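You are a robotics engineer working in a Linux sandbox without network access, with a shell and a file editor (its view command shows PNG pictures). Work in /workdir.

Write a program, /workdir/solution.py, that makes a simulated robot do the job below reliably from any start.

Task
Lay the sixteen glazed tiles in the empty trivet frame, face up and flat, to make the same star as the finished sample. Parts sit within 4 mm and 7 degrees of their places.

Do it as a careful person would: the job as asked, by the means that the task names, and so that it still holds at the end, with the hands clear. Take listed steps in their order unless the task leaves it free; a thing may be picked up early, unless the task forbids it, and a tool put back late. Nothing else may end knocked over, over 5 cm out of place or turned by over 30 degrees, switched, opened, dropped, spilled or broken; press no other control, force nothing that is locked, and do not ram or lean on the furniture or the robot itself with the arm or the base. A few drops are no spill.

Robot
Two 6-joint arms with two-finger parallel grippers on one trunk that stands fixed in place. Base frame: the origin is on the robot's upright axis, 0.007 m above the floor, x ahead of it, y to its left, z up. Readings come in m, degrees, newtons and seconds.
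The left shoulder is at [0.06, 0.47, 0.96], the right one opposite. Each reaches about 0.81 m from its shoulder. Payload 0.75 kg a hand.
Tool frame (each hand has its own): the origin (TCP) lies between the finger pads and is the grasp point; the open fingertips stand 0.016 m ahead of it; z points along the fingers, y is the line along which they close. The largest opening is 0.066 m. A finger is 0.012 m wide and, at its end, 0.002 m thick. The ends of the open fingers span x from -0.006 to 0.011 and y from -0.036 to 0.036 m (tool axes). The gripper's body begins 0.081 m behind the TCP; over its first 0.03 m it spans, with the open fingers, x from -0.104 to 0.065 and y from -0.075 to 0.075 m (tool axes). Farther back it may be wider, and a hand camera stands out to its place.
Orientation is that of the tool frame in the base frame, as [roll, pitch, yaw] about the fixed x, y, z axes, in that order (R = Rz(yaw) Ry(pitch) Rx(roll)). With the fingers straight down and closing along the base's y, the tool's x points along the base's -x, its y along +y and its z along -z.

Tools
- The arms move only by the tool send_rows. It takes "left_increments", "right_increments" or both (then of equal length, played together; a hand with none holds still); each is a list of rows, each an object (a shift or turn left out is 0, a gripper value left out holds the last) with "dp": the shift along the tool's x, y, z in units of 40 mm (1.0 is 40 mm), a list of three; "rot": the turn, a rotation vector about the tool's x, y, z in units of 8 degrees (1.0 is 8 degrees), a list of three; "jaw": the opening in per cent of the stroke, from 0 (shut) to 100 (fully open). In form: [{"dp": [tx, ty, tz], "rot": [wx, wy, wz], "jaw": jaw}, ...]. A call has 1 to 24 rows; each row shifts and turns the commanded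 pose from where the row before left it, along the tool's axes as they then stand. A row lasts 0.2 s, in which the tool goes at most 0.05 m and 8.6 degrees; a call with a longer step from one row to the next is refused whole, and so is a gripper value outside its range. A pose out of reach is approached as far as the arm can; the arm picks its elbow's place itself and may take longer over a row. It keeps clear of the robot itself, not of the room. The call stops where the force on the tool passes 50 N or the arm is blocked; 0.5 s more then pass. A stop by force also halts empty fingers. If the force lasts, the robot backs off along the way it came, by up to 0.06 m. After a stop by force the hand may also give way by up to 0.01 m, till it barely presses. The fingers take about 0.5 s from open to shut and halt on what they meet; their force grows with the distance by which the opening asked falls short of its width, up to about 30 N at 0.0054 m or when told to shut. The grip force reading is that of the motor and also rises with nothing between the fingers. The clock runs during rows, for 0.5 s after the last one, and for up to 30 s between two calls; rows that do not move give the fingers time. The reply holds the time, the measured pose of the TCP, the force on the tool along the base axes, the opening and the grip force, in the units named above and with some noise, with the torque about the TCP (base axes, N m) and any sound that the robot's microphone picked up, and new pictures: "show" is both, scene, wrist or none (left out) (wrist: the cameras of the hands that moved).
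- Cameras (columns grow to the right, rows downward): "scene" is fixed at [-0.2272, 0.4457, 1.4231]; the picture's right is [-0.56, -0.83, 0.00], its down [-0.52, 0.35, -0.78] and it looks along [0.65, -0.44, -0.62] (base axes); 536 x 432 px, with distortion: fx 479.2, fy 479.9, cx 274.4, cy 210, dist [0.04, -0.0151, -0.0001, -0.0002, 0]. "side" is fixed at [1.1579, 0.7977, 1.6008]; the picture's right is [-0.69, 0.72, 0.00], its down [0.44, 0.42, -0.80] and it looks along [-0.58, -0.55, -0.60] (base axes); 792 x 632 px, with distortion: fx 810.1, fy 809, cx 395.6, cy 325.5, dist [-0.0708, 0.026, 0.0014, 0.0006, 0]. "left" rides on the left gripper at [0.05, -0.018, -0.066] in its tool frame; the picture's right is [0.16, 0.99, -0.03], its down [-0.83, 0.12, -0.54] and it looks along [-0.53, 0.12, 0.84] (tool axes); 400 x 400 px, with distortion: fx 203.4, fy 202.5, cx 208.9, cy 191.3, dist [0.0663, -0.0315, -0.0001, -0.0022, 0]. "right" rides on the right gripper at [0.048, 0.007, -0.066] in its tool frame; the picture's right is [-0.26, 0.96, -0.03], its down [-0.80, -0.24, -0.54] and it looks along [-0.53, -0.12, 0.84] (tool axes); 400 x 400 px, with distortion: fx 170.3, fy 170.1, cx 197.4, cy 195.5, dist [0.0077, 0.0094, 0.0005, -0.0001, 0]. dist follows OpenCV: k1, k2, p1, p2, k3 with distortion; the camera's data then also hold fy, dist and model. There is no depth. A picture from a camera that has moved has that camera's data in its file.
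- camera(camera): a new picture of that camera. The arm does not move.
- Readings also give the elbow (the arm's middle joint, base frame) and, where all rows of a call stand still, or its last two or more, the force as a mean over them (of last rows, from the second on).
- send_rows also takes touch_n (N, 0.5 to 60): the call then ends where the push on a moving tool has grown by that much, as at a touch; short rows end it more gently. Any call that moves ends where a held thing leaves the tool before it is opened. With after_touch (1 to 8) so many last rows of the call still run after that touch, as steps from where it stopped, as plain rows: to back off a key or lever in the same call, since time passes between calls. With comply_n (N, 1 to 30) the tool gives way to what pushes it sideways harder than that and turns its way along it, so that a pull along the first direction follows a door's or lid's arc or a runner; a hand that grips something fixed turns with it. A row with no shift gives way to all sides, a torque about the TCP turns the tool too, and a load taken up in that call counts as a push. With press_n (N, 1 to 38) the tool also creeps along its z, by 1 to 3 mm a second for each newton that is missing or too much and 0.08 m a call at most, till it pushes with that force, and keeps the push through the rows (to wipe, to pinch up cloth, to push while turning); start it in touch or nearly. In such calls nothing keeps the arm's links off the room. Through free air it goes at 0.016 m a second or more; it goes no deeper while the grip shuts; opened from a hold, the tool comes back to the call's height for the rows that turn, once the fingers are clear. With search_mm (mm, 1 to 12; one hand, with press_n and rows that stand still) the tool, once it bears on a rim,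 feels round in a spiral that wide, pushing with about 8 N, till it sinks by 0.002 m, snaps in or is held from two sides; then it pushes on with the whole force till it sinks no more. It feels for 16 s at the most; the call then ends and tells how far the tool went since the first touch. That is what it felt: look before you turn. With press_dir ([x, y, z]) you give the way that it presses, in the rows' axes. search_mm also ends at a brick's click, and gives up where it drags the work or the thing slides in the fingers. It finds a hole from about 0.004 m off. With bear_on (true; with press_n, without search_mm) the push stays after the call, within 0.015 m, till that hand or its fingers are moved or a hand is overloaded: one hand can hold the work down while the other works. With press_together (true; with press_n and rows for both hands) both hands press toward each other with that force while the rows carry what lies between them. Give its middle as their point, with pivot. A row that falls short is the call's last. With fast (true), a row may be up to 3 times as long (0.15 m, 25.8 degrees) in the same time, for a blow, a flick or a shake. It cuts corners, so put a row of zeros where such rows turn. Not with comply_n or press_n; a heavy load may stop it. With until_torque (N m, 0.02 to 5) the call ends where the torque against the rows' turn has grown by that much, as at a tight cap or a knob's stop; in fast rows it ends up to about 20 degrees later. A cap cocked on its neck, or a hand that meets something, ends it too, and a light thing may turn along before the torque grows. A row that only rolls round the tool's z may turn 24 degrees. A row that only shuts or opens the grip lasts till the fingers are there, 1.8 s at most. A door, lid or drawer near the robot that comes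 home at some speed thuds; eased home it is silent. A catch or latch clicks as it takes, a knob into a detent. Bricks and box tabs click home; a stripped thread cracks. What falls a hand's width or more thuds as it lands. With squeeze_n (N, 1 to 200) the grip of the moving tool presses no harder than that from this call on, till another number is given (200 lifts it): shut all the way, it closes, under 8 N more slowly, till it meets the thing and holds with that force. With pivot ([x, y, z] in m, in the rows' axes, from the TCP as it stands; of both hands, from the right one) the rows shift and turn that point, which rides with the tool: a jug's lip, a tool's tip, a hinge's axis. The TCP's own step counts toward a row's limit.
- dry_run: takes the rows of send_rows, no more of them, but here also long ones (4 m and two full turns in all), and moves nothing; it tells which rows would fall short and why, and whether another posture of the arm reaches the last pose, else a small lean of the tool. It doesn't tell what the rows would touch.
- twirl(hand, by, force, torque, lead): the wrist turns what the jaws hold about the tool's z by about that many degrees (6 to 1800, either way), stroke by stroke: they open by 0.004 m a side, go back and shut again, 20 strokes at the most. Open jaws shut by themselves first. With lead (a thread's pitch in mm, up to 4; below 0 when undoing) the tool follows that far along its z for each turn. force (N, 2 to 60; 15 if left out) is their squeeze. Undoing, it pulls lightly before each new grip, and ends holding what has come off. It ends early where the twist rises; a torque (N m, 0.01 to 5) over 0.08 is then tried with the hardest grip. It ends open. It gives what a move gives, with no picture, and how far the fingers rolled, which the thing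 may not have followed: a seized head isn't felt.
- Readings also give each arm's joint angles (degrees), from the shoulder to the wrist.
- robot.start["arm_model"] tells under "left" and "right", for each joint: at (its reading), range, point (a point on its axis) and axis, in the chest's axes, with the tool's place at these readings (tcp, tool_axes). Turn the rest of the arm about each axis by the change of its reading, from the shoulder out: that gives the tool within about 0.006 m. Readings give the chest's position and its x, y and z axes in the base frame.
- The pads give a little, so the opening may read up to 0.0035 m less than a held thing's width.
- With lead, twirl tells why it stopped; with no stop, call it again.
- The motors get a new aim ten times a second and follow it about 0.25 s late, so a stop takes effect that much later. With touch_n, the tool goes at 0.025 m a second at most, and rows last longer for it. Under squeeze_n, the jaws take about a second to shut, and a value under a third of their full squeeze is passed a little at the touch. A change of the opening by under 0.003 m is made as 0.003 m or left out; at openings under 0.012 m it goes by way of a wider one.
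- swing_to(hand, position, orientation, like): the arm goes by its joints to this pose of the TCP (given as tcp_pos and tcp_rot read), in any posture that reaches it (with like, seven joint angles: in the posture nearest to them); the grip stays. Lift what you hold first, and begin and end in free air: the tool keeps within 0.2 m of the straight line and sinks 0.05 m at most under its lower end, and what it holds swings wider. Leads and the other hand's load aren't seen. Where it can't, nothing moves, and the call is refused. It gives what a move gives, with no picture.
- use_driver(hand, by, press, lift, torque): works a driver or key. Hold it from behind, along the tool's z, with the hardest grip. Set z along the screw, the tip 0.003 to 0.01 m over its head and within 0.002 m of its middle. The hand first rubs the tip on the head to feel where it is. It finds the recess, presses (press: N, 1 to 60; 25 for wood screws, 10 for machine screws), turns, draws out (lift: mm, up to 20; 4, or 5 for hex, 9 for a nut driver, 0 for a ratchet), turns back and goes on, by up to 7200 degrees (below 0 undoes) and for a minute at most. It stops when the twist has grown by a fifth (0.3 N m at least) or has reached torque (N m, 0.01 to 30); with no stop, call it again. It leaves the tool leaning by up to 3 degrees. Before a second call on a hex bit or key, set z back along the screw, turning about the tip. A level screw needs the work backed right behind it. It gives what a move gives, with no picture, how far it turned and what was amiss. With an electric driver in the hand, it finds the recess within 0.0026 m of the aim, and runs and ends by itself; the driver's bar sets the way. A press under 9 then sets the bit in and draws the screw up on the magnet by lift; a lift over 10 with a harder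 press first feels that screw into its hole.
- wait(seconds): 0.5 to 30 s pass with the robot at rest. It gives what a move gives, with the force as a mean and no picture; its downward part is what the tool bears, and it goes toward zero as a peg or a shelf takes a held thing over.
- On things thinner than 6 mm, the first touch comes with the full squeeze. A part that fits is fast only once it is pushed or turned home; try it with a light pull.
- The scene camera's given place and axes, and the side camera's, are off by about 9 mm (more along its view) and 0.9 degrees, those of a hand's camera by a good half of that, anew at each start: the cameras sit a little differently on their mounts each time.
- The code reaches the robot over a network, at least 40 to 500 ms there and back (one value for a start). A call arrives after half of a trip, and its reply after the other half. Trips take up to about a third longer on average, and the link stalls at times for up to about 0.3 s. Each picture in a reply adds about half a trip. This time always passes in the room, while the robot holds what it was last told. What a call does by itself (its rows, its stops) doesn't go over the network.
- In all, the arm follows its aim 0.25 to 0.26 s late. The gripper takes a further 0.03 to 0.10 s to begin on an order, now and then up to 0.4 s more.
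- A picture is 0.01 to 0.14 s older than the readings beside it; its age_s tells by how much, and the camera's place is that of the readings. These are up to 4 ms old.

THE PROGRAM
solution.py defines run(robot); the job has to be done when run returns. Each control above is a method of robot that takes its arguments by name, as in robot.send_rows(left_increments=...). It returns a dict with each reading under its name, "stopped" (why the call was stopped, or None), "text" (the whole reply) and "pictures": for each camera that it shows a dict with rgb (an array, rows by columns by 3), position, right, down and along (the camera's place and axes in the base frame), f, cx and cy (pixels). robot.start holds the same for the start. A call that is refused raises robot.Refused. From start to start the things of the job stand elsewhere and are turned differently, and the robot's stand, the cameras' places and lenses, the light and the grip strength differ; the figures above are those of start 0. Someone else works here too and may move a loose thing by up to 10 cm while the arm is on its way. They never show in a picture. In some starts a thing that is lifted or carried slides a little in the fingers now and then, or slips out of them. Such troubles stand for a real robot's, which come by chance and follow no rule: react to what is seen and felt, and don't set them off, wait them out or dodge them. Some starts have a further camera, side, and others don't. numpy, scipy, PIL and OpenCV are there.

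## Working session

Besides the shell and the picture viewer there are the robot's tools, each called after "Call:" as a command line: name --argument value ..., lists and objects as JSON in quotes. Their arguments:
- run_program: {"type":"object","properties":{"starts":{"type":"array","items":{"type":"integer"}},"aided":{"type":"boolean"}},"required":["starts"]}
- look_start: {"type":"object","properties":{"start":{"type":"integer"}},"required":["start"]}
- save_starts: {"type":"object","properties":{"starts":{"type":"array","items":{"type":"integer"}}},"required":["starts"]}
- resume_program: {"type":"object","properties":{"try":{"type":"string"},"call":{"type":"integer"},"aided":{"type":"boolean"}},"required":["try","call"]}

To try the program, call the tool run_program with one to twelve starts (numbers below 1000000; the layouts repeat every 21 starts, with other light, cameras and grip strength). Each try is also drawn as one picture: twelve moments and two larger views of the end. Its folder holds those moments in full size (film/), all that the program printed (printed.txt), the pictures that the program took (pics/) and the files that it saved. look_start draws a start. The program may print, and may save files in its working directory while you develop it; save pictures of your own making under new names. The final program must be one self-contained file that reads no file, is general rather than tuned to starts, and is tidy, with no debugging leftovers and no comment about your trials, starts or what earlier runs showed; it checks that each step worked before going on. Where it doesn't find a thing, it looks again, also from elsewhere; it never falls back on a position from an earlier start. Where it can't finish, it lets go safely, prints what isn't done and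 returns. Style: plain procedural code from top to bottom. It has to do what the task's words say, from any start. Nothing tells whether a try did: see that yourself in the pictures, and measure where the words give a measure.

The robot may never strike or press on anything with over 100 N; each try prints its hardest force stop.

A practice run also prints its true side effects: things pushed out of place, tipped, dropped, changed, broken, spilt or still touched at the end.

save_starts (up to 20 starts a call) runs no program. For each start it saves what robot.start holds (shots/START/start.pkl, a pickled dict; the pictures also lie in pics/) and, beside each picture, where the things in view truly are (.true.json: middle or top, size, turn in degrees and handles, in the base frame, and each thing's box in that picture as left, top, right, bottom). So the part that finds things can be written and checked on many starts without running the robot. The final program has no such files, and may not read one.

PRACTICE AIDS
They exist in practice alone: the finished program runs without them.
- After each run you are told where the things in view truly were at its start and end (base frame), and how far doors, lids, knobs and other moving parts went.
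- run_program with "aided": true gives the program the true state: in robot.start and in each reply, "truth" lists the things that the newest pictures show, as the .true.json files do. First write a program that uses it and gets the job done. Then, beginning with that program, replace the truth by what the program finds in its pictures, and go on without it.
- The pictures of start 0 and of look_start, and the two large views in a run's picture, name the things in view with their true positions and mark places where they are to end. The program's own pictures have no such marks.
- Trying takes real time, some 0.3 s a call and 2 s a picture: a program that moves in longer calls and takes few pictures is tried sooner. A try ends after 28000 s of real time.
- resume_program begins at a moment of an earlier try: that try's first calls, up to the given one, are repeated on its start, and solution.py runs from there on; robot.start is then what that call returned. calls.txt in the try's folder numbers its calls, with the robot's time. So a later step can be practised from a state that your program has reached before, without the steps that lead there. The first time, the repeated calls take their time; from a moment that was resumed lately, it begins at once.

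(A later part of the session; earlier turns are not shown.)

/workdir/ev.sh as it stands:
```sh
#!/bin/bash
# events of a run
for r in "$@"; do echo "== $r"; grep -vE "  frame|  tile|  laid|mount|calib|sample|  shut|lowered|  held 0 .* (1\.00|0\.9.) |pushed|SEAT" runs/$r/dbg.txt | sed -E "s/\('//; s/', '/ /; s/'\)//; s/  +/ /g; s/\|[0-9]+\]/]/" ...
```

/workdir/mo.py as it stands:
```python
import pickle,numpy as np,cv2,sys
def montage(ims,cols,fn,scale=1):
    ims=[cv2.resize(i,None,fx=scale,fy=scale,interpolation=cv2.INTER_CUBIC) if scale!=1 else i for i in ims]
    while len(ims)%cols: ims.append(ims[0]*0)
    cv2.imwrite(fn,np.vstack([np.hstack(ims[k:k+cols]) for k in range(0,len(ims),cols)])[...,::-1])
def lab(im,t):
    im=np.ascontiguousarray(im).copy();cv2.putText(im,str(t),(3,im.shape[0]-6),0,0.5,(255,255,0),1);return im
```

```bash
cd /workdir && cat src/c_survey.py; ./ev.sh 024_start53 | tail -40; ls runs/024_start53 2>/dev/null || ls runs | tail
```

```text
# ---------------------------------------------------------------------------- first look round

def viewpoint(arm, point, distance, turn, tilt):
    """A tool pose from which a point shows, turned inward of the arm's line by `turn`, or None."""
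    toward = (point - arm["shoulder"]) * [1, 1, 0]
    axes = leaning(bearing(toward) - arm["side"] * turn, tilt)
    sight = apply(arm["mount"], distance * np.array([0, -0.25, 0.97]))
    for lift, retreat in product((0, 0.03, 0.06), np.arange(0, 0.25, 0.01)):
        pose = raised(rigid(axes, point - axes @ sight - retreat * toward / norm(toward)), lift)
        if within_limits(arm, joints_for(arm, raised(pose, 0.02))) and body_clearance(pose) > 0.02:
            return pose
    return None


def look_at(arm, point, *stance):
    """A picture of a point, taken with the fingers open; None if the arm cannot get there."""
    pose = viewpoint(arm, point, *stance)
    if pose is None:
        return None
    try:
        travel(arm, pose)
    except Hindered:
        park(arm)
        return None
    if read_opening(arm) < 0.9 * STROKE:
        set_opening(arm, STROKE)
    return look(arm)


def take_views(arm, plans):
    """Pictures of points ahead of the frame's middle and to this arm's side of it."""
    for ahead, aside, *stance in plans:
        view = look_at(arm, job["frame"][:3, 3] + [ahead, arm["side"] * aside, 0], *stance)
        if view:
            yield view


def get_ready(robot):
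    job.update(robot=robot, reading=robot.start, scale=1.0, sample=None, arms=[], pattern=[],
               loose=[], laid={}, setbacks=[], jams=Counter(), drags=0, searches=0,
               frame=level((0.48, 0, 0.78)))
    for name, side in (("left", 1), ("right", -1)):
        arm = {"name": name, "side": side, "shoulder": SHOULDER * [1, side, 1], "aim": None,
               "offsets": np.zeros(6), "base_error": np.eye(4), "tool_error": np.eye(4),
               "lag": JOINT_LAG.copy()}
        arm["mount"] = inv(read_pose(arm)) @ given_camera(robot.start["pictures"][name])
        job["arms"].append(arm)
    for arm in job["arms"]:
        pose = read_pose(arm)
        swing(arm, inverse(arm, raised(pose, max(1.1 - pose[2, 3], 0))))
        park(arm)
        set_opening(arm, STROKE)


def search_frame():
    """Look round from above, starting where the frame is expected; gives a view and its pose."""
    for ahead, aside in ((0, 0), (-0.1, 0.12), (0.1, 0.12), (0, 0.25)):
        for arm in job["arms"]:
            for view in take_views(arm, [(ahead, aside, 0.34, -20, 25)]):
                pose = find_frame(view)
                if pose is not None:
                    return view, level(pose[:3, 3], bearing(pose[:, 0]))
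    raise Stuck("the trivet frame is nowhere to be seen")


def calibrate(views):
    """Fit both arms' joint errors, the frame's pose and the scale to the marks in many views."""
    def errors(values):
        job["frame"] = first @ level(values[:3], values[3])
        job["scale"] = 1 + values[4]
        for arm, own in zip(job["arms"], values[5:].reshape(2, 3, 6)):
            arm["base_error"] = level(arm["shoulder"]) @ motion(own[0]) @ level(-arm["shoulder"])
            arm["offsets"], arm["tool_error"] = own[1], motion(own[2])
        return [project(view, apply(inv(camera(view)) @ job["frame"], marks()[numbers])) - pixels
                for view, numbers, pixels in seen]

    own_spread = [0.002] * 3 + [0.4] * 3 + [2, 1, 1, 3, 3, 3] + [0.0007] * 3 + [0.3] * 3
    spread = [0.05, 0.05, 0.05, 10, 0.06] + 2 * own_spread
    first, values = job["frame"], None
    poses = [find_frame(view) for view in views]
    rings = [None if pose is None else inv(camera(view)) @ pose for view, pose in zip(views, poses)]
    for noise in (8, 2, 0.4, 0.4):
        seen = [(view, *measure_marks(view, ring))
                for view, ring in zip(views, rings) if ring is not None]
        seen = [entry for entry in seen if entry[1]]
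        if not seen:
            return False
        values = solve(lambda trial: np.concatenate(errors(trial)).ravel() / noise, spread, values)
        agreeing = Counter(entry[0]["arm"]["name"] for entry, error in zip(seen, errors(values))
                           if len(error) >= 3 and np.abs(error).mean() < 0.8)
        if noise < 8:
            rings = [inv(camera(view)) @ job["frame"] for view in views]
    dbg("calib", job["frame"][:3, 3] * 1000, values[4] * 100, *values[5:].reshape(2, 18) * ([1000] * 3 + [1] * 9 + [1000] * 3 + [1] * 3), " ".join("%d:%.2f" % (len(e), np.sqrt((e ** 2).mean())) for e in errors(values)))  #DBG
    return all(agreeing[arm["name"]] >= 5 for arm in job["arms"])


def measure_grey(arm, views):
    """How the grey mat on both sides of the frame comes out in this arm's camera."""
    points = [job["frame"][:3, 3] + [ahead, side * aside, -FRAME_HEIGHT] for ahead, aside, side
              in product(np.linspace(-0.04, 0.12, 12), np.linspace(0.14, 0.24, 10), (1, -1))]
    colours = []
    for view in views:
        pixels = project(view, apply(inv(camera(view)), np.array(points)))[None]
        seen = sample(clear_mask(view), pixels, cv2.INTER_NEAREST) > 0
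        colours += list(sample(cv2.blur(view["rgb"], (5, 5)), pixels)[seen] / 255.0)
    arm["grey"] = np.median(colours, 0) ** 2.2


FRAME_VIEWS = [(0, 0, 0.3, -20, 25), (0, 0, 0.18, -15, 38), (0, 0, 0.2, -60, 15),
               (0, 0.1, 0.26, -50, 30), (0, 0, 0.2, 60, 32), (0, 0, 0.19, 15, 12),
               (0, 0, 0.23, 20, 40)]
TILE_VIEWS = [(0.06, 0.17, 0.26, 45, 25), (0.05, 0.24, 0.25, 15, 20), (-0.07, 0.2, 0.25, 20, 12),
              (0.17, 0.21, 0.28, -20, 28)]
WIDE_VIEWS = [(-0.17, 0.05, 0.27, 20, 15), (-0.12, 0.3, 0.33, -20, 10), (0.03, 0.36, 0.33, -25, 15),
              (0.2, 0.27, 0.33, -15, 30), (0.08, 0, 0.27, -20, 30)]
SAMPLE_VIEWS = [(0, 0.4, -30, 70), (0.1, 0.45, -15, 62), (-0.1, 0.42, -20, 75)]


def survey():
    """Find the frame and calibrate both arms on it; gives the pictures taken for that."""
    for _ in range(3):
        view, job["frame"] = search_frame()
        views = {"left": [], "right": []}
        views[view["arm"]["name"]].append(view)
        for arm in job["arms"]:
            views[arm["name"]] += take_views(arm, FRAME_VIEWS + TILE_VIEWS)
            fit_mount(arm, views[arm["name"]])
        if calibrate(views["left"] + views["right"]):
            for arm in job["arms"]:
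                measure_grey(arm, views[arm["name"]])
            return views["left"] + views["right"]
    raise Stuck("the views of the frame do not agree")


def note_tiles(view):
    """Enter the tiles that a picture shows on the mat in the list of loose ones."""
    for tile in find_tiles(view, mat_height() + sized(THICKNESS)):
        twins = [old for old in job["loose"] if apart(old["pose"], tile["pose"]) < 0.025]
        if (in_work_area(tile["pose"]) and not over_frame(tile["pose"])
                and not any(old.get("off_mat") for old in twins)):
            for old in twins:
                tile["tints"] += old["tints"]
                forget(old)
            job["loose"].append(dict(tile, colour=glaze(np.mean(tile["tints"]))))
    name_colours()


def name_colours():
    """Settle doubtful colours of loose tiles by what the open slots call for."""
    tiles, wanted = job["loose"], [slot_tile(slot) for slot in open_slots()]
    costs = np.ones((len(tiles), len(wanted)))
    for (row, tile), (column, want) in product(enumerate(tiles), enumerate(wanted)):
        if tile["shape"] == want["shape"] and "tints" in tile:
            costs[row, column] = min(unlikeness(np.mean(tile["tints"]), want["colour"]), 1)
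        elif kind(tile) == kind(want):
            costs[row, column] = 0
    for row, column in zip(*linear_sum_assignment(costs)):
        if costs[row, column] < 0.35:
            tiles[row]["colour"] = wanted[column]["colour"]


def forget(tile):
    job["loose"] = [other for other in job["loose"] if other is not tile]


def read_sample():
    """Find the finished sample on its stand and read its colours till two readings agree."""
    readings = []
    for (aside, *stance), arm in product(SAMPLE_VIEWS, job["arms"][::-1]):
        view = look_at(arm, job["frame"][:3, 3] + [0.25, arm["side"] * aside, 0.06], *stance)
        for pose in [camera(view) @ ring for ring in find_rings(view)] if view else []:
            turn = bearing(job["frame"][:, 0]) - bearing(-pose[:, 2]) + bearing(pose[2])
            pose = pose @ level((0, 0, 0), 45 * round(turn / 45))
            if job["sample"] is not None:
                turn = bearing((inv(pose) @ job["sample"])[:, 0])
                pose = pose @ level((0, 0, 0), 45 * round(turn / 45))
            tints = [tint(view, slot_shape(slot), pose @ slot_pose(slot)) for slot in range(16)]
            if slope(pose) < 16 or None in tints:
                continue
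            job.update(sample=pose, pattern=[glaze(0.88 * seen) for seen in tints])
            dbg("sample", pose[:3, 3] - job["frame"][:3, 3], pose[:3, 2], "".join(c[0] for c in job["pattern"]), max(unlikeness(t, glaze(t)) for t in tints))  #DBG
            if job["pattern"] in readings:
                return
            readings.append(job["pattern"])
    if not readings:
        raise Stuck("the sample's pattern cannot be read")


[29] MOVE left square red slot 1 cost 0.89 tilt 34.00
[33] in [ -0.41 0.27 5.17 -0.66 -2.04 -90.22] lean 0 6.00
[34] DRAG right square yellow 0.90 tilt 24.00 [ 6.95 -39.39 0. ]
[36] TRACK square yellow [ 0.61 -0.16 0.77]
[39] stray 89 [ 0.96 1.72 61.07 -14.69 11.69] [ 0.96 1.75 61.07 -14.69 11.74]
[39] MOVE right square yellow slot 13 cost 0.67 tilt 30.00
[43] in [-0.32 0.34 7.95 -0.32 0.66 90.13] lean 0 8.25
[44] MOVE left square green slot 3 cost 0.69 tilt 30.00
[48] in [-0.51 -0.12 5.56 -0.81 0.37 89.65] lean 0 5.92
[49] PUSH left square red 1 0.39 tilt 30.00 [ 0.8 -0.8 0. 0. 0. 0.93]
[50] MOVE right square green slot 11 cost 1.23 tilt 38.00
[51] not there 0.16
[51] TRACK square green [ 0.68 -0.13 0.77]
[54] stray 73 [ 0.92 0.56 75.7 -19.17 8.58] [ 0.91 0.59 75.61 -19.15 9.8 ]
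[54] MOVE right square red slot 9 cost 0.43 tilt 24.00
[58] in [ -0.28 0.01 5.91 -0.32 -0.68 -90.14] lean 0 6.22
[59] MOVE left square yellow slot 5 cost 0.41 tilt 18.00
[63] in [ -0.53 -0.3 6.69 -0.25 -0.37 -90.16] lean 0 6.88
[64] MOVE left square green slot 7 cost 0.33 tilt 18.00
[68] in [ 1.02 0.41 4.39 0.16 -0.47 -0.06] lean 0 4.62
[69] DRAG left diamond blue 1.16 tilt 30.00 [-18.79 6.84 0. ]
[71] MOVE left diamond blue slot None cost 5.44 tilt 38.00
[73] set down -9.52 [-0.2 0. ]
[74] MOVE left diamond blue slot 2 cost 3.23 tilt 38.00
[78] in [-0.58 0.48 9.63 -1.61 0.32 0.14] lean 2 10.05
[79] MOVE left diamond white slot 0 cost 0.74 tilt 34.00
[83] in [-0.86 0.02 10.22 -0.66 -1.24 -0.1 ] lean 0 10.99
[84] PUSH right diamond white 0 0.48 tilt 34.00 [ 0.42 1. 0. 0. 0. -1.01]
[85] MOVE left diamond blue slot 14 cost 1.19 tilt 38.00
[89] in [ 0.59 -0.77 8.98 -2.25 3.15 -179.65] lean 0 9.87
[90] MOVE right diamond white slot 12 cost 0.54 tilt 30.00
[94] in [ -0.49 0.26 11.69 0.32 0.06 179.59] lean 0 11.82
[95] MOVE right diamond blue slot 10 cost 0.77 tilt 34.00
[99] in [ 0.06 0.27 9.32 -3.77 -2. -179.93] lean 0 10.83
[100] MOVE right diamond white slot 4 cost 2.32 tilt 38.00
[104] in [-0.42 -0.76 9.98 -1.6 -0.59 -0.23] lean 2 10.40
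[105] MOVE right diamond white slot 8 cost 0.82 tilt 30.00
[109] in [-0.32 -0.02 10.01 -1.33 1.12 -0.66] lean 0 10.70
[110] MOVE left diamond blue slot 6 cost 0.43 tilt 24.00
[114] in [-0.13 -0.02 9.87 -0.38 1.19 -0.25] lean 0 10.62
calls.txt
dbg.txt
film
film.png
log.pkl
pics
printed.txt
solution.py
```

View /workdir/runs/024_start53/film.png

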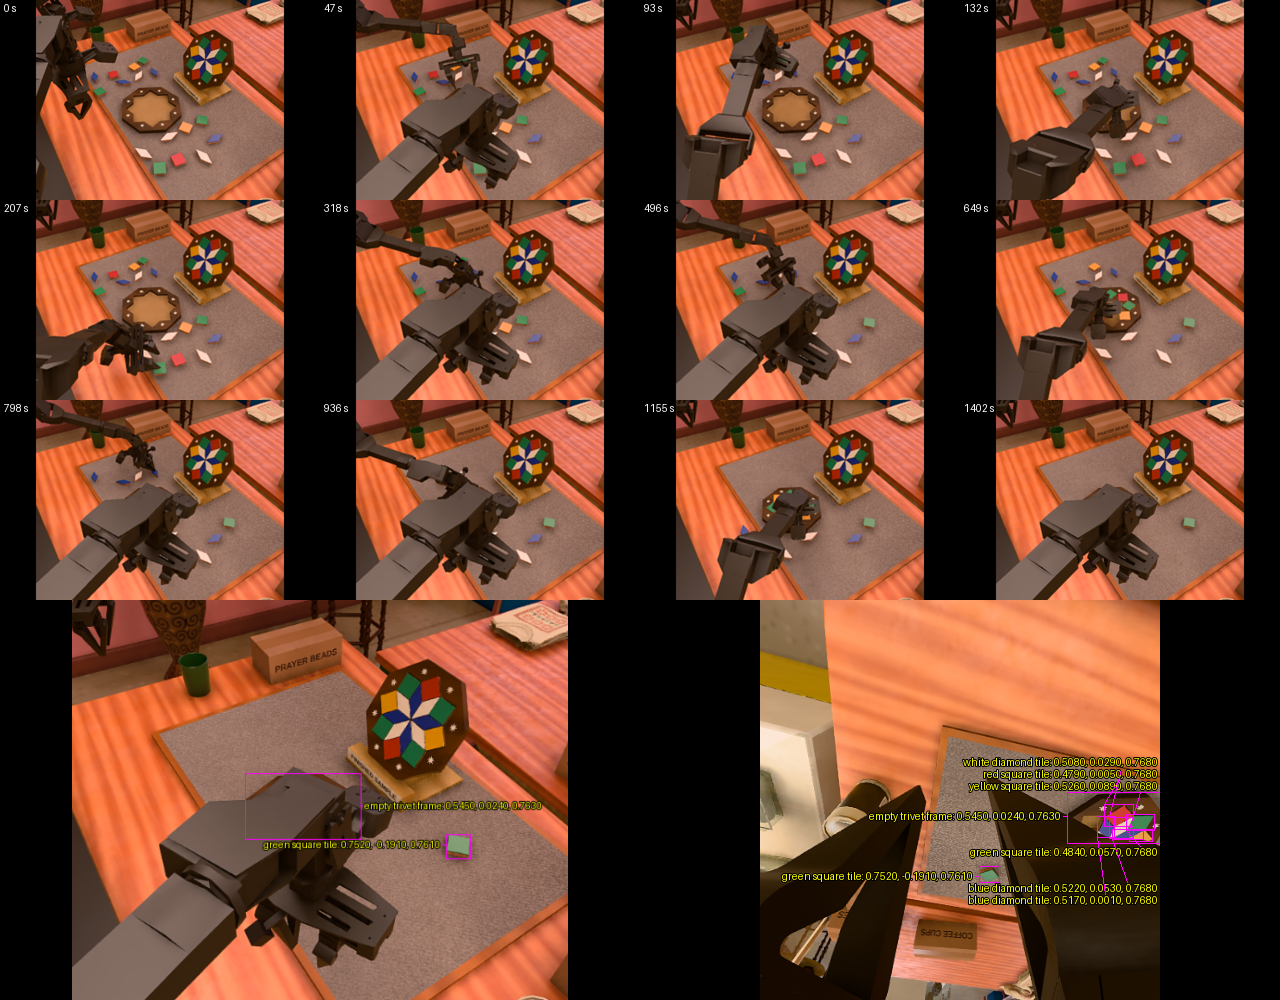

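```bash
cd /workdir && cat runs/024_start53/printed.txt; sed -n '/^\[50/,/^\[56/p' runs/024_start53/dbg.txt | cut -c1-220; tail -5 runs/024_start53/dbg.txt | cut -c1-200; cat ld.py; cat mock.py
```

```text
Not done, with 15 of the sixteen tiles laid: the remaining tiles cannot be found or reached.
real 1538 s, cpu 60 s, 116 views
[50|370]   frame 5 0.05 [ 0.28  0.19  0.06 -0.03  0.03  0.02]
[50|370]   laid 1:-0.1,-0.3,-0.2 3:0.3,-0.0,-0.4 13:-0.5,-0.3,-0.2 15:-0.6,0.8,0.1
[50|370] MOVE right ('square', 'green') slot 11 cost 1.23 tilt 38.00
[51|381]   not there 0.16
[51|381] TRACK ('square', 'green') [ 0.68 -0.13  0.77]
[54|395]   frame 5 0.05 [-0.25 -0.35  0.4   0.07  0.09  0.01]
[54|395]   laid 13:0.2,-0.6,-0.2
[54|395]   frame 2 0.02 [ 0.07  0.33 -0.06  0.01 -0.    0.03]
[54|395]   laid 13:0.1,-0.5,0.3 15:-0.1,0.3,0.3
[54|395]   frame 4 0.04 [-0.36 -0.14  0.32  0.05  0.08  0.03]
[54|395]   laid 1:-0.1,-0.7,0.7 15:-0.2,0.3,1.0
[54|395]   stray 73 [  0.92   0.56  75.7  -19.17   8.58] [  0.91   0.59  75.61 -19.15   9.8 ]
[54|395] MOVE right ('square', 'red') slot 9 cost 0.43 tilt 24.00
[55|401]   tile [ 0.12  0.31  0.08  0.02 -0.12 -0.38] 1.00 0.33 0.18
[55|409]   lowered [-0.03 -0.26  0.35] 0
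[55|410]   shut 38.20 39.39 20.00
[56|414]   held 0 [-0.48  0.2  -0.02 -1.18 -1.08 -0.01] 1.00 -0.03 0.15
[113|950]   lowered [ 0.02 -0.06  0.14] 0
[114|951]   held 0 [-0.22 -0.08 -0.03 -0.01 -0.64 -0.08] 0.98 -0.04 0.28
[114|951]   in [-0.13 -0.02  9.87 -0.38  1.19 -0.25] lean 0 10.62
[115|956]   frame 6 0.04 [ 0.09 -0.02 -0.17  0.    0.05  0.06]
[115|956]   laid 0:-0.3,-0.1,0.2 1:-0.1,-0.4,-0.0 2:0.1,-0.5,-0.2 3:-0.2,-0.6,0.0 4:0.2,-0.6,-0.2 5:-0.8,-0.0,0.2 6:-0.3,-0.1,0.4 8:0.0,-0.5,-1.1 9:-0.1,0.0,-0.1 10:-0.2,-0.1,-0.3 12:-0.2,-0.3,-0.9 13
from dev import *
from mo import *
import glob,dev
def load(name):
    d=sorted(glob.glob('runs/*'+name+'*' if '_' not in name else 'runs/'+name))[-1]
    L=pickle.load(open(d+'/log.pkl','rb'));job.clear();job.update(L['job']);return L
def at(v):
    job.update(copy.deepcopy(v['state']))
def poly(im,v,P,col=(0,255,255),k=1):
    uv=project(v,apply(inv(camera(v)),P));cv2.polylines(im,[np.clip(np.round(((uv+0.5)*k-0.5)*16),-1e6,1e6).astype('i4')],True,col,1,cv2.LINE_AA,4)
if __name__=='__main__':
    L=load(sys.argv[1]);ix=eval('np.r_[%s]'%sys.argv[2]);cols=int(sys.argv[3]) if len(sys.argv)>3 else 4
    montage([lab(L['views'][i]['rgb'],'%d %s'%(i,L['views'][i]['tag'])) for i in ix],min(cols,len(ix)),'v/z.png',float(sys.argv[4]) if len(sys.argv)>4 else 1)
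"""logic test: perfect arm, vision replaced by truth+noise"""
from t17 import *
import dev
W={}
rng=None
def noise(t,r): return motion(rng.normal(size=6)*np.r_[t,r])
class R:
    class Refused(Exception): pass
    def reading(s):
        o={'stopped':None}
        for a in job['arms']:
            p=forward(a,W[a['name']]['q']);n=a['name']
            o[n+'_tcp_pos']=p[:3,3];o[n+'_tcp_rot']=Rotation.from_matrix(p[:3,:3]).as_euler('xyz',degrees=True);o[n+'_gripper_width']=W[n]['w'];o[n+'_gripper_force']=30*(W[n]['held'] is not None)
        return o
    def swing_to(s,hand,position,orientation,like):
        a=[a for a in job['arms'] if a['name']==hand][0];w=W[hand];aim=np.delete(like,2)
        ta=dict(a,lag=JOINT_LAG);w['q']=np.clip(w['q'],aim-lag(ta,aim,1),aim-lag(ta,aim,-1))+rng.normal(size=6)*.03
        if w['held'] is not None:
            if rng.random()<W['slide']: w['g']=motion(rng.normal(size=6)*[.0015,.0015,.0005,0,0,0])@w['g']@level(PINCH)@rigid(about_y(rng.normal()*3),(0,0,0))@level(-PINCH)
            w['held']['pose']=tool_pose(a,w['q'])@inv(w['g'])
        W['calls']+=1
        return s.reading()
    def wait(s,seconds): return s.reading()
    def send_rows(s,**k):
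        (n,rows),=k.items();n=n.split('_')[0];a=[a for a in job['arms'] if a['name']==n][0];w=W[n];o=rows[0]['jaw']*STROKE/100
        T=tool_pose(a,w['q']);tip=apply(T,PINCH)
        if o==0:
            for t in W['tiles']:
                if norm(t['pose'][:3,3]-tip)<.012:
                    w['held']=t;w['g']=noise([.0004,.0004,.0003],[1,1,.4])@inv(t['pose'])@T;o=sized(WIDTH[t['shape']])-.0012
                    h=bearing(w['g'][:,2]);A=HALF_ANGLE[t['shape']];d=min(((x-h+180)%360-180 for x in (A,-A,180+A,180-A)),key=abs);w['g']=level((0,0,0),d)@w['g']
        elif w['held'] is not None:
            t=w['held'];w['held']=None;t['pose']=level([*t['pose'][:2,3],job['frame'][2,3]+sized(PROUD) if over_frame(t['pose']) else mat_height()+sized(THICKNESS)],bearing(t['pose'][:,0]))
        w['w']=o
        return s.reading()
def true(tile,pose,r=.008):
    c=[t for t in W['tiles'] if kind(t)==kind(tile) and apart(t['pose'],pose)<r];return c[0] if c else None
def m_see_tile(view,tile,pose):
    t=true(tile,pose)
    if t and not over_frame(pose) and rng.random()<W['moved']:
        for _ in range(50):
            P=level(about_z(rng.random()*360)[:,0]*rng.uniform(.03,.1))@t['pose']@level((0,0,0),rng.uniform(-40,40))
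            keepl=job['loose'];job['loose']=[x for x in W['tiles'] if x is not t];ok=free_gap(apply(P,girth(t['shape'])))>.003 and not over_frame(P);job['loose']=keepl
            x,y,_=apply(inv(bench()),P[:3,3])
            if ok and (x<-.13 or abs(y)>.17): t['pose']=P;dbg('SOMEONE',P[:2,3]);return None
    return None if t is None else turned_like(t['shape'],t['pose'],pose)@noise([.0003,.0003,.0001],[.05,.05,.3])
def m_stray(views,tile,h=()):
    c=[t for t in W['tiles'] if kind(t)==kind(tile) and all(apart(t['pose'],k['pose'])>.008 for k in known_tiles())];return c[0]['pose'] if c else None
def m_act(f):
    def g(m):
        t=true(m['tile'],m['tile']['pose']);old=dev.rise;tg=m['target']
        def r(a):
            if t: t['pose']=tg
            old(a)
        dev.rise=r
        try: f(m)
        finally: dev.rise=old
    return g
dev.look=lambda arm:dict(arm=arm,joints=read_joints(arm))
dev.see_tile=m_see_tile;dev.find_stray=m_stray;dev.note_tiles=lambda v:None
dev.see_grip=lambda v,t,g:inv(turned_like(t['shape'],inv(W[v['arm']['name']]['g']),inv(g))@noise([.0002]*3,[.5,.5,.3])) if W[v['arm']['name']]['held'] else None
def m_loc(v,load=()):
    job['frame']=W['frame']@noise([.0003,.0003,0],[0,0,.05]);return job['frame']
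dev.locate_frame=m_loc;dev.find_frame=lambda v:W['frame']
dev.push_tile=m_act(dev.push_tile);dev.drag_tile=m_act(dev.drag_tile)
old_nt=dev.nearest_target
def nt(arm,grip,targets):
    o=old_nt(arm,grip,targets)
    if o is None: dbg('NOTARGET',read_joints(arm),[(round(c,1),joints_for(arm,carrying(p,grip))) for c,p in targets[:3]])
    return o
dev.nearest_target=nt
for i in eval('np.r_[%s]'%sys.argv[1]):
    job.update(support=0,swell=0,rms=0);setup(i);rng=np.random.default_rng(i);DEV['lines']=[]
    W.update(calls=0,frame=job['frame'],slide=.01*(i%2),moved=.06)
    for a in job['arms']:
        W[a['name']]=dict(q=PARKED.copy(),w=STROKE,held=None);a.update(aim=PARKED,lag=JOINT_LAG.copy(),mount=rigid(about_y(-32)@about_z(90),(.049,0,-.066)))
    for _ in range(999):
        P=level([*(job['frame'][:3,3]+bench()[:3,:3]@[rng.uniform(-.12,.1),rng.choice([-1,1])*rng.uniform(.16,.28),0])[:2],job['loose'][0]['pose'][2,3]],rng.random()*360)
        if free_gap(apply(P,girth('diamond')))>.012: break
    job['loose'].append(dict(shape='diamond',colour='white',pose=P))
    W['tiles']=copy.deepcopy(job['loose']);job['robot']=R();job['reading']=job['robot'].reading();t0=time.time()
    try: lay_tiles();res='ok'
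    except Stuck as e: res='STUCK %s %s'%(e,[t['pose'][:2,3] for t in job['loose']])
    stand_back()
    T='\n'.join(DEV['lines']);open('v/mock%d.txt'%i,'w').write(T)
    print(i,i%21,res,W['calls'],' '.join('%s=%d'%(k,T.count(k)) for k in ('MOVE','FAILED','BLOCKED','PUSH','DRAG','SOMEONE') if k in T),'%.0fs'%(time.time()-t0),flush=True)
```

```bash
cd /workdir && cat t17.py; cat ev2.sh; for r in runs/02[024]_*; do ./ev2.sh $(basename $r) | grep -E "==|TRACK|stray|not there|FAILED|BLOCKED|HINDERED|SEARCH"; done | cut -c1-150
```

```text
from dev import *
import json,glob
import dev
SM=pickle.load(open('samples.pkl','rb'))
def setup(i):
    seed=i;i%=21
    th=json.load(open(glob.glob(f'shots/{i}/pics/*side.true.json')[0]))['things'];fr=th[0]
    job.update(scale=fr['size'][0]/.25,frame=level([*fr['centre'][:2],fr['foot_top_z'][1]],fr['yaw']),laid={},drags=0,searches=0,jams=Counter(),setbacks=[],arms=[dict(name=h,side=sd,shoulder=SHOULDER*[1,sd,1],offsets=np.zeros(6),tool_error=np.eye(4)) for h,sd in(('left',1),('right',-1))])
    job['sample']=SM[i]
    job['pattern']=['blue','red','white','green','blue','yellow','white','green']*2
    job['loose']=[dict(colour=t['name'].split()[0],shape=t['name'].split()[1],pose=level([*t['centre'][:2],t['foot_top_z'][1]],t['yaw'])) for t in th[1:]]
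    if seed>20:
        r=np.random.default_rng(seed)
        for a in job['arms']: a['offsets']=r.normal(size=6)*[1.2,.3,.5,2.8,2,2.2];a['base_error']=level(r.normal(size=3)*[.003,.003,.005])
    else:
        for a in job['arms']: a['base_error']=np.eye(4)
if __name__=='__main__':
  for i in map(int,sys.argv[1:]):
    setup(i)
    o=[];t=time.time()
    while 1:
        m=next_move(1.) or next_move(.6)
        if not m or len(o)>30: break
        forget(m['tile']);x='' if 'grip' in m else 'P'
        if m.get('slot') is None: job['loose'].append(dict(m['tile'],pose=m['target']))
        else:
            s=m['slot'];note_laid(s,inv(job['frame'])@m['target'])
            j=apart(job['laid'][s],slot_pose(s));x=("(%.0f)"%(j*1000) if j>.0015 else "")+("(L%.0f)"%slope(m["target"]) if slope(m["target"])>1 else "")
            for side in (1,-1):
                job['laid'][s]=level(side_of(slot_shape(s),slot_pose(s),(-1,side))[1]*.002)@slot_pose(s)
                if (s+side*(2-s%2))%16 not in job['laid'] and not seating_push(.0018): x+='!'
            job['laid'][s]=slot_pose(s)
        o.append('%s%s/%.1f%s'%(m['arm']['name'][0],'*' if m.get('slot') is None else m['slot'],m['cost'],x))
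    print(i,len(job['loose']),' '.join(x for x in o if '*' in x or '(' in x or '!' in x or float(x.split('/')[1][:3])>2),'%.0fs'%(time.time()-t),flush=True)
#!/bin/bash
for r in "$@"; do ./ev.sh $r | grep -vE "^\[[0-9]+\] (MOVE.*slot [0-9]|in |PUSH|held 0 .*\] 0\.[89]|found 16|set down -(8|9|10))" ; echo "   moves $(grep -c MOVE runs/$r/dbg.txt) pushes $(grep PUSH runs/$r/dbg.txt | sed -E "s/.*\) ([0-9]+) .*/\1/" | tr '\n' ' ')"; done
== 020_start11
[37] TRACK square yellow [ 0.61 -0.16 0.77]
[40] stray 83 [ 0.98 4.48 61.15 -15.24 12.83] [ 0.98 4.56 61.15 -15.24 12.76]
== 020_start12
[33] not there 0.00
[33] TRACK square red [ 0.48 -0.28 0.77]
[36] stray 47 [ 1. 1.05 45.15 -35.85 13.64] [ 1. 1.14 45.16 -35.84 13.81]
[97] SEARCH Counter({diamond blue: 1})
[128] BLOCKED
[130] BLOCKED
[137] BLOCKED
== 020_start13
[43] not there 0.03
[43] TRACK square green [ 0.44 -0.29 0.76]
[46] stray 79 [ 0.96 5.59 36.48 -34.56 13.31] [ 0.96 5.61 36.48 -34.56 13.34]
== 020_start5
== 022_start0
== 022_start1
[69] not there 0.16
[69] TRACK diamond blue [0.46 0.26 0.76]
[72] stray 50 [ 1. 0.44 39.3 26.79 14.4 ] [ 1. 0.7 39.31 26.79 14.47]
== 022_start10
== 022_start2
== 022_start3
[37] not there 0.50
[37] TRACK square yellow [0.49 0.2 0.76]
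[40] stray 60 [ 1. 0.27 48.6 20.62 12.38] [ 1. 0.41 48.6 20.62 12.42]
== 022_start6
== 022_start8
== 022_start9
[37] TRACK square yellow [0.64 0.21 0.77]
[40] stray 65 [ 1. 0.59 63.81 20.58 12.65] [ 1. 0.6 63.81 20.58 12.59]
[62] not there 1.00
[62] TRACK square yellow [ 0.53 -0.19 0.77]
[65] stray 57 [ 1. 2.45 53.07 -19.21 13.09] [ 1. 2.48 53.07 -19.21 13.08]
[70] TRACK square yellow [ 0.45 -0.1 0.78]
[73] stray 55 [ 1. 0.23 44.61 -10. 21.18] [ 1. 0.25 44.61 -10. 21.19]
== 024_start19
== 024_start20
== 024_start35
== 024_start37
== 024_start38
[25] not there 0.00
[25] TRACK square red [ 0.54 -0.13 0.76]
[28] stray 65 [ 1. 1.8 49.68 -16.44 13.66] [ 1. 1.86 49.68 -16.45 13.72]
== 024_start39
== 024_start53
[36] TRACK square yellow [ 0.61 -0.16 0.77]
[39] stray 89 [ 0.96 1.72 61.07 -14.69 11.69] [ 0.96 1.75 61.07 -14.69 11.74]
[51] not there 0.16
[51] TRACK square green [ 0.68 -0.13 0.77]
[54] stray 73 [ 0.92 0.56 75.7 -19.17 8.58] [ 0.91 0.59 75.61 -19.15 9.8 ]
== 024_start54
[47] BLOCKED
```

```bash
cd /workdir && cat src/b_vision.py
```

```text
# ---------------------------------------------------------------------------- pictures

def look(arm):
    picture = job["robot"].camera(camera=arm["name"])["pictures"][arm["name"]]
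    view = dict(picture, arm=arm, joints=read_joints(arm), opening=read_opening(arm))
    keep(view)  #DBG
    return view


def given_camera(picture):
    axes = np.array([picture["right"], picture["down"], picture["along"]]).T
    return rigid(Rotation.from_matrix(axes).as_matrix(), picture["position"])


def camera(view):
    return tool_pose(view["arm"], view["joints"]) @ view["arm"]["mount"]


def project(view, points):
    """Pixels of points given in the camera's axes."""
    depth = np.maximum(points[..., 2], 1e-3)
    x, y = points[..., 0] / depth, points[..., 1] / depth
    k1, k2, p1, p2, k3 = view["dist"]
    r2 = np.minimum(x * x + y * y, 2.6)
    gain = 1 + r2 * (k1 + r2 * (k2 + r2 * k3))
    u = x * gain + 2 * p1 * x * y + p2 * (r2 + 2 * x * x)
    v = y * gain + 2 * p2 * x * y + p1 * (r2 + 2 * y * y)
    return np.stack([view["cx"] + view["f"] * u, view["cy"] + view["fy"] * v], -1)


def rays(view, pixels):
    lens = np.array([[view["f"], 0, view["cx"]], [0, view["fy"], view["cy"]], [0, 0, 1]])
    flat = cv2.undistortPoints(np.array(pixels, float)[:, None], lens, np.array(view["dist"]))
    return np.c_[flat[:, 0], np.ones(len(flat))]


def sample(image, pixels, method=cv2.INTER_CUBIC):
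    pixels = np.clip(pixels, -10, 2000).astype("f4")
    return cv2.remap(image, pixels[..., 0], pixels[..., 1], method)


def clear_mask(view, load=()):
    """1 where the picture shows the room rather than the fingers or the corners in `load`."""
    mask = np.ones(view["rgb"].shape[:2], "u1")
    solids = [np.vstack([finger(side, view["opening"], back) for back in (0, 0.03, 0.05, 0.06)])
              for side in (1, -1)]
    for solid in solids + list(load):
        pixels = project(view, apply(inv(view["arm"]["mount"]), solid))
        cv2.fillConvexPoly(mask, cv2.convexHull(np.clip(pixels, -3000, 3000).astype("i4")), 0)
    return cv2.erode(mask, np.ones((7, 7)), borderValue=0)


def balanced(view):
    """The picture in linear light, with the grey mat at 1 in every channel."""
    grey = view["arm"]["grey"]
    return np.minimum((view["rgb"] / 255.0) ** 2.2 / grey, 1 / grey.max()).astype("f4")


def falling_edges(image, pixels, normals, reach):
    """Along each normal: where the image falls most steeply, and by how much over a pixel."""
    steps = np.arange(-reach - 1, reach + 1.01, 0.25)
    profiles = sample(image, pixels[:, None] + steps[:, None] * normals[:, None])
    falls = np.atleast_3d(profiles[:, :-4] - profiles[:, 4:]).max(2)
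    best = np.clip(falls.argmax(1), 2, falls.shape[1] - 3)
    before, peak, after = (falls[np.arange(len(best)), best + k] for k in (-2, 0, 2))
    nudge = 0.25 * np.clip((before - after) / np.minimum(before - 2 * peak + after, -1e-6), -2, 2)
    found = pixels + (steps[best + 2] + nudge)[:, None] * normals
    return found, peak * (peak >= np.maximum(before, after))


def fit_outline(sights, spread, reaches):
    """Move an outline onto the edges in some pictures.

    Each sight is (view, image, mask, pose in the camera's axes, line segments).  Returns the
    motion in the outline's own axes, and the share of its visible length that lies on an edge.
    """
    def misfit(change):
        return np.concatenate([
            ((project(view, apply(pose @ motion(change), points)) - found) * normals).sum(1)
            for view, pose, points, found, normals in edges]) + change[6]

    change, shares = np.zeros(7), np.linspace(0.1, 0.9, 20)[:, None, None]
    for reach in reaches:
        edges, visible = [], 0
        for view, image, mask, pose, segments in sights:
            points, ahead = (np.vstack(segments[:, 0] * (1 - share) + segments[:, 1] * share)
                             for share in (shares, shares + 0.01))
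            pixels = project(view, apply(pose @ motion(change), points))
            along = project(view, apply(pose @ motion(change), ahead)) - pixels
            normals = along[:, ::-1] * [-1, 1] / (norm(along, axis=1)[:, None] + 1e-9)
            found, fall = falling_edges(image, pixels, normals, reach)
            seen = sample(mask, pixels[None], cv2.INTER_NEAREST)[0] > 0
            good = seen & (fall > 0.03)
            edges.append((view, pose, points[good], found[good], normals[good]))
            visible += seen.sum()
        change = solve(lambda values: misfit(values) * 2 / reach, np.r_[spread, 0.5], change)
    job["swell"], job["rms"] = change[6], np.sqrt(np.mean(np.r_[0, np.minimum(misfit(change) ** 2, 1)]))  #DBG
    least = 0.6 * len(points) * min(len(sights), 3)
    return motion(change), np.sum(np.abs(misfit(change)) < 1) / max(visible, least)


def fit_mount(arm, views):
    """Find how the camera truly sits on the hand from the outline of the open fingers."""
    image = np.mean([np.clip(view["rgb"].max(2), 40, 140) for view in views], 0).astype("f4")
    segments = []
    for side in (1, -1):
        tip, root = (finger(side, views[0]["opening"], back) for back in (0, 0.045))
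        segments += [pair[::side] for pair in ((root[0], tip[0]), tip[1:3], (tip[2], root[2]))]
    sight = (views[0], -image / 100, np.ones(image.shape, "u1"), np.eye(4),
             apply(inv(arm["mount"]), np.array(segments)))
    change, support = fit_outline([sight], [0.006] * 3 + [0.3] * 3, (36, 20, 10, 5, 2, 1))
    dbg("mount", arm["name"], change[:3, 3] * 1000, support, job["swell"], job["rms"])  #DBG
    if support < 0.5:
        raise Stuck("the %s camera does not show its fingers clearly" % arm["name"])
    arm["mount"] = arm["mount"] @ inv(change)


# ---------------------------------------------------------------------------- finding frames

def bright_spots(rgb):
    """Small pale spots with a dark ring round them, as rows of column, row and radius."""
    image = cv2.GaussianBlur(rgb.min(2).astype("f4"), (0, 0), 0.7)
    found = []
    for radius in (34, 27, 21, 16, 12, 9, 7, 5, 4):
        y, x = np.mgrid[-radius:radius + 1, -radius:radius + 1]
        rim = cv2.dilate(image, (np.abs(np.hypot(x, y) - radius) < 0.6).astype("u1"),
                         borderValue=255)
        core = cv2.GaussianBlur(image, (0, 0), radius / 4.5)
        score = (core - rim) / (core + 20)
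        peaks = (score > 0.17) & (core > 55) & (core == cv2.dilate(core, np.ones((5, 5))))
        for v, u in zip(*np.nonzero(peaks)):
            share = (image[v + y, u + x] - rim[v, u]) / (core[v, u] - rim[v, u])
            weight = np.clip(share - 0.1, 0, 0.7) * (np.hypot(x, y) < radius) / 0.7
            found.append((score[v, u], u + np.average(x, weights=weight),
                          v + np.average(y, weights=weight), np.sqrt(weight.sum() / np.pi)))
    spots = []
    for _, u, v, radius in sorted(found, reverse=True):
        if all(np.hypot(u - spot[0], v - spot[1]) > spot[2] + 2 for spot in spots):
            spots.append((u, v, radius))
    return np.array(spots[:50])


def find_rings(view):
    """Poses, in the camera's axes, of all rings of marks that show five marks or more."""
    spots, ring = bright_spots(view["rgb"]), marks()
    if len(spots) < 5:
        return []
    pixels, radii = spots[:, :2], spots[:, 2]
    flat = rays(view, pixels)[:, :2]
    guesses = []
    for middle, radius in enumerate(radii):
        spans = norm(pixels - pixels[middle], axis=1)
        near = [k for k in spans.argsort()
                if 0.5 < radii[k] / radius < 2 and 4 < spans[k] / radius < 26][:8]
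        for first, last in product(near, near):
            _, turns, places = cv2.solveP3P(ring[:3], flat[[first, middle, last]], np.eye(3),
                                            None, cv2.SOLVEPNP_AP3P)
            for turn, place in zip(turns, places):
                pose = rigid(cv2.Rodrigues(turn)[0], place.ravel())
                if first != last and pose[:3, 2] @ pose[:3, 3] < 0:
                    gaps = norm(project(view, apply(pose, ring))[:, None] - pixels, axis=2)
                    fit = 1 - (gaps.min(1) / (0.1 * min(spans[first], spans[last]))) ** 2
                    guesses.append((np.clip(fit, 0, 1).sum(), pose, fit > 0, gaps.argmin(1)))
    poses, used = [], set()
    for _, pose, hit, nearest in sorted(guesses, key=lambda guess: -guess[0]):
        if len(set(nearest[hit])) < 5 or used & set(nearest[hit]):
            continue
        pose, error = fit_points(view, pose, ring[hit], pixels[nearest[hit]], [0.1] * 3 + [30] * 3)
        if error < 0.7:
            used |= set(nearest[hit])
            poses.append(pose)
    return poses


def fit_points(view, pose, points, pixels, spread):
    """Adjust a pose in the camera's axes till its points fall on their pixels."""
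    def misfit(change):
        return (project(view, apply(pose @ motion(change), points)) - pixels).ravel()
    change = solve(lambda values: misfit(values) / 0.25, spread)
    return pose @ motion(change), np.percentile(np.abs(misfit(change)), 75)


def star_image():
    """A mark as seen from straight above, with half a millimetre to the pixel."""
    points = [about_z(22.5 * k)[:2, 0] * MARK_STAR[k % 2] / 0.0005 + 34 for k in range(16)]
    image = cv2.fillPoly(np.zeros((69, 69), "u1"), [np.rint(np.array(points) * 16).astype("i4")],
                         255, cv2.LINE_AA, 4).astype("f4")
    return cv2.GaussianBlur(image + image[::-1, ::-1], (0, 0), 1)


def measure_marks(view, pose, load=()):
    """The numbers and exact pixels of the marks that show near where `pose` expects them."""
    y, x = sized(0.0005) * np.mgrid[-22:23, -22:23]
    image, mask = np.log(view["rgb"][..., 1:].mean(2) + 60).astype("f4"), clear_mask(view, load)
    numbers, places, star = [], [], star_image()
    for number, place in enumerate(marks()):
        for _ in range(2):
            pixels = project(view, apply(pose, place + np.dstack([x, y, 0 * x])))
            seen = sample(mask, pixels, cv2.INTER_NEAREST) * (np.hypot(x, y) < 0.0105)
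            if seen[np.hypot(x, y) < 0.007].mean() < 0.45:
                break
            scores = cv2.matchTemplate(star, sample(image, pixels), cv2.TM_CCOEFF_NORMED, mask=seen)
            scores = np.nan_to_num(scores, posinf=0, neginf=0)
            _, best, _, (u, v) = cv2.minMaxLoc(scores[1:-1, 1:-1])
            before, _, after = np.c_[scores[v + 1, u:u + 3], scores[v:v + 3, u + 1]]
            nudge = (before - after) / np.minimum(before - 2 * best + after, -1e-3) / 2
            place[:2] -= sized(0.0005) * (np.clip(nudge, -1, 1) + [u - 11, v - 11])
        else:
            job.setdefault("scores", []).append(best)  #DBG
            if best > 0.8:
                numbers.append(number)
                places.append(place)
    return numbers, project(view, apply(pose, np.reshape(places, (-1, 3))))


def find_frame(view):
    """The level ring of marks in a picture, numbered like the frame as last known, or None."""
    for ring in find_rings(view):
        pose = camera(view) @ ring
        if slope(pose) < 16:
            turn = bearing(job["frame"][:, 0]) - bearing(pose[:, 0])
            return pose @ level((0, 0, 0), 45 * round(turn / 45))
    return None


def locate_frame(view, load=()):
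    """The frame's pose as this arm sees it from here, or None; the known pose follows it."""
    pose = inv(camera(view)) @ job["frame"]
    numbers, pixels = measure_marks(view, pose, load)
    if not numbers:
        return None
    pose, error = fit_points(view, pose, marks()[numbers], pixels,
                             (0.005, 0.005, 0.0007, 0.2, 0.2, 0.2 * len(numbers)))
    pose = camera(view) @ pose
    dbg("  frame", len(numbers), "%.2f" % error, diff(job["frame"], pose))  #DBG
    if error > 0.6 or apart(pose, job["frame"]) > 0.002 * len(numbers) ** 2:
        return None
    job["frame"] = level([*pose[:2, 3], job["frame"][2, 3]], bearing(pose[:, 0]))
    return pose


# ---------------------------------------------------------------------------- finding tiles

def tint(view, shape, pose):
    """The colour of a tile's face as a complex number on the colour wheel; None if hidden."""
    a, b = np.mgrid[-0.35:0.35:9j, -0.35:0.35:9j].reshape(2, -1, 1)
    face = (a + b) * corners(shape)[0] + (a - b) * corners(shape)[1]
    pixels = project(view, apply(inv(camera(view)) @ pose, face))[None]
    seen = sample(clear_mask(view), pixels, cv2.INTER_NEAREST) > 0
    if seen.mean() < 0.5:
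        return None
    colour = np.percentile(sample(balanced(view), pixels)[seen], 30, axis=0)
    hue, saturation, _ = cv2.cvtColor(colour.astype("f4")[None, None], cv2.COLOR_RGB2HSV)[0, 0]
    return complex(saturation * np.exp(1j * np.radians(hue))) + MAT_TINT


def unlikeness(seen, colour):
    """How far a tint lies from those that a glaze takes on, with or without glare."""
    if colour == "white":
        return abs(seen) - 0.1
    turned = seen * np.exp(-1j * np.radians(HUE[colour]))
    return abs(turned - max(turned.real, 0.55))


def glaze(seen):
    return min(CONTRAST, key=lambda colour: unlikeness(seen, colour))


def shows_glaze(view, tile, pose):
    seen, colour = tint(view, tile["shape"], pose), tile["colour"]
    return seen is not None and (glaze(seen) == colour or unlikeness(seen, colour) < 0.38)


def contrasted(view, colour):
    return np.log(balanced(view) + 0.1) @ np.array(CONTRAST[colour], "f4")


def fit_tile(tile, sightings, spread, reaches):
    """Fit a tile's glazed edge to (view, expected pose) pairs; gives motion and support."""
    outline, sights = corners(tile["shape"]), []
    for view, pose in sightings:
        pose = inv(camera(view)) @ pose
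        sides = np.stack([outline, np.roll(outline, -1, 0)], 1)
        facing = np.cross(sides[:, 1] - outline, inv(pose)[:3, 3] - outline)[:, 2] < 0
        sides[:, :, 2] -= np.where(facing, GLAZE_DEPTH, BEVEL)[:, None]
        sights.append((view, contrasted(view, tile["colour"]), clear_mask(view), pose, sides))
    return fit_outline(sights, spread, reaches)


def see_tile(view, tile, pose):
    """The exact pose of a tile that a picture shows close to `pose`, or None."""
    for wide in [()] if over_frame(pose) else [(), (16, 9)]:
        change, support = fit_tile(tile, [(view, pose)], (0.003, 0.003, 0.0005, 0.5, 0.5, 4),
                                   (*wide, 5, 3, 1.5))
        job["support"] = support  #DBG
        if support > 0.75 and shows_glaze(view, tile, pose @ change):
            return pose @ change
    return None


def patches(view, colours):
    """Compact outlines of the areas in which these glazes stand out, taken at many strengths."""
    mask = clear_mask(view)
    for colour in colours:
        image = cv2.GaussianBlur(contrasted(view, colour), (0, 0), 0.8)
        for threshold in np.geomspace(0.08, 1.0, 14):
            areas = cv2.morphologyEx((image > threshold) * mask, cv2.MORPH_OPEN, np.ones((3, 3)))
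            for contour in cv2.findContours(areas, cv2.RETR_LIST, cv2.CHAIN_APPROX_NONE)[0]:
                area = -cv2.contourArea(contour, oriented=True)
                if 100 < area < 20000 and area > 0.85 * cv2.contourArea(cv2.convexHull(contour)):
                    yield contour


def match_shape(points):
    """The tile shape and level pose that fit a patch's outline, with its misfit."""
    area = cv2.contourArea(points[:, :2].astype("f4"))
    matches = []
    for shape, angle in HALF_ANGLE.items():
        yaws = np.arange(0, 180, 2.0)
        turns = np.radians(yaws[:, None] + [90 - angle, 90 + angle])
        normals = np.stack([np.cos(turns), np.sin(turns)], -1)
        low, high = np.percentile(normals @ points[:, :2].T, [4, 96], axis=2)
        best = (high - low).sum(1).argmin()
        widths = (high - low)[best]
        fill = area * np.sin(np.radians(2 * angle)) / (widths.prod() + 1e-9)
        middle = np.linalg.solve(normals[best], (high + low)[best] / 2)
        misfit = np.abs(widths / sized(WIDTH[shape]) - 1).max() + abs(1 - fill)
        matches.append((misfit, shape, level([*middle, points[0, 2]], yaws[best])))
    return min(matches, key=lambda match: match[0])


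def find_tiles(view, height):
    """All tiles whose whole glazed face shows in a picture at about that height."""
    eye, matches, tiles = camera(view), [], []
    for contour in patches(view, CONTRAST):
        lines = rays(view, contour[:, 0]) @ eye[:3, :3].T
        if np.all(lines[:, 2] < -0.45 * norm(lines, axis=1)):
            matches.append(match_shape(eye[:3, 3] + lines * (height - eye[2, 3]) / lines[:, 2:]))
    for misfit, shape, pose in sorted(matches, key=lambda match: match[0]):
        if misfit > 0.35 or any(outside(tile, pose[:3, 3]) < 0 for tile in tiles):
            continue
        seen = tint(view, shape, pose)
        if seen is not None:
            tile = {"shape": shape, "colour": glaze(seen), "tints": [seen]}
            change, support = fit_tile(tile, [(view, pose)], (0.004, 0.004, 0.0005, 0.3, 0.3, 8),
                                       (4, 2, 1.5))
            if support > 0.8:
                tiles.append(dict(tile, pose=pose @ change))
                tiles[-1].update(misfit=misfit, support=support, swell=job["swell"], rms=job["rms"])  #DBG
    return tiles


def guess_poses(view, tile):
    """Poses, at any height and slope, that would explain the patches of a tile's colour."""
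    for contour in patches(view, [tile["colour"]]):
        hull = cv2.convexHull(contour, clockwise=True)
        outlines = (cv2.approxPolyDP(hull, slack, True) for slack in range(2, 20))
        quad = next((outline for outline in outlines if len(outline) == 4), None)
        for shift in (0, 1) if quad is not None else ():
            flat = np.roll(rays(view, quad[:, 0])[:, :2], shift, 0)
            _, turns, places, errors = cv2.solvePnPGeneric(
                corners(tile["shape"]), flat, np.eye(3), None, flags=cv2.SOLVEPNP_IPPE)
            for turn, place, error in zip(turns, places, np.ravel(errors)):
                pose = camera(view) @ rigid(cv2.Rodrigues(turn)[0], place.ravel())
                if error < 0.02 and slope(pose) < 100 and in_work_area(pose):
                    yield pose


def find_stray(views, tile, hints=()):
    """The pose of such a tile that several pictures agree on and that is not yet known."""
    tried, finds = [], []
    for guess in [*hints, *(guess for view in views for guess in guess_poses(view, tile))]:
        if any(apart(guess, old) < 0.004 and slope(inv(old) @ guess) < 10 for old in tried):
            continue
        tried.append(guess)
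        change, support = fit_tile(tile, [(view, guess) for view in views],
                                   (0.008, 0.008, 0.012, 12, 12, 10), (10, 5, 3, 1.5))
        pose = guess @ change
        if (support > 0.7 and all(apart(pose, other["pose"]) > 0.012 for other in known_tiles())
                and sum(shows_glaze(view, tile, pose) for view in views) >= 2):
            finds.append((support - slope(pose) / 900, pose))
    dbg("  stray", len(tried), *[np.r_[s, slope(p), p[:2, 3] * 100, 1000 * (p[2, 3] - mat_height())] for s, p in sorted(finds, key=lambda f: -f[0])][:2])  #DBG
    return max(finds, key=lambda find: find[0])[1] if finds else None
```

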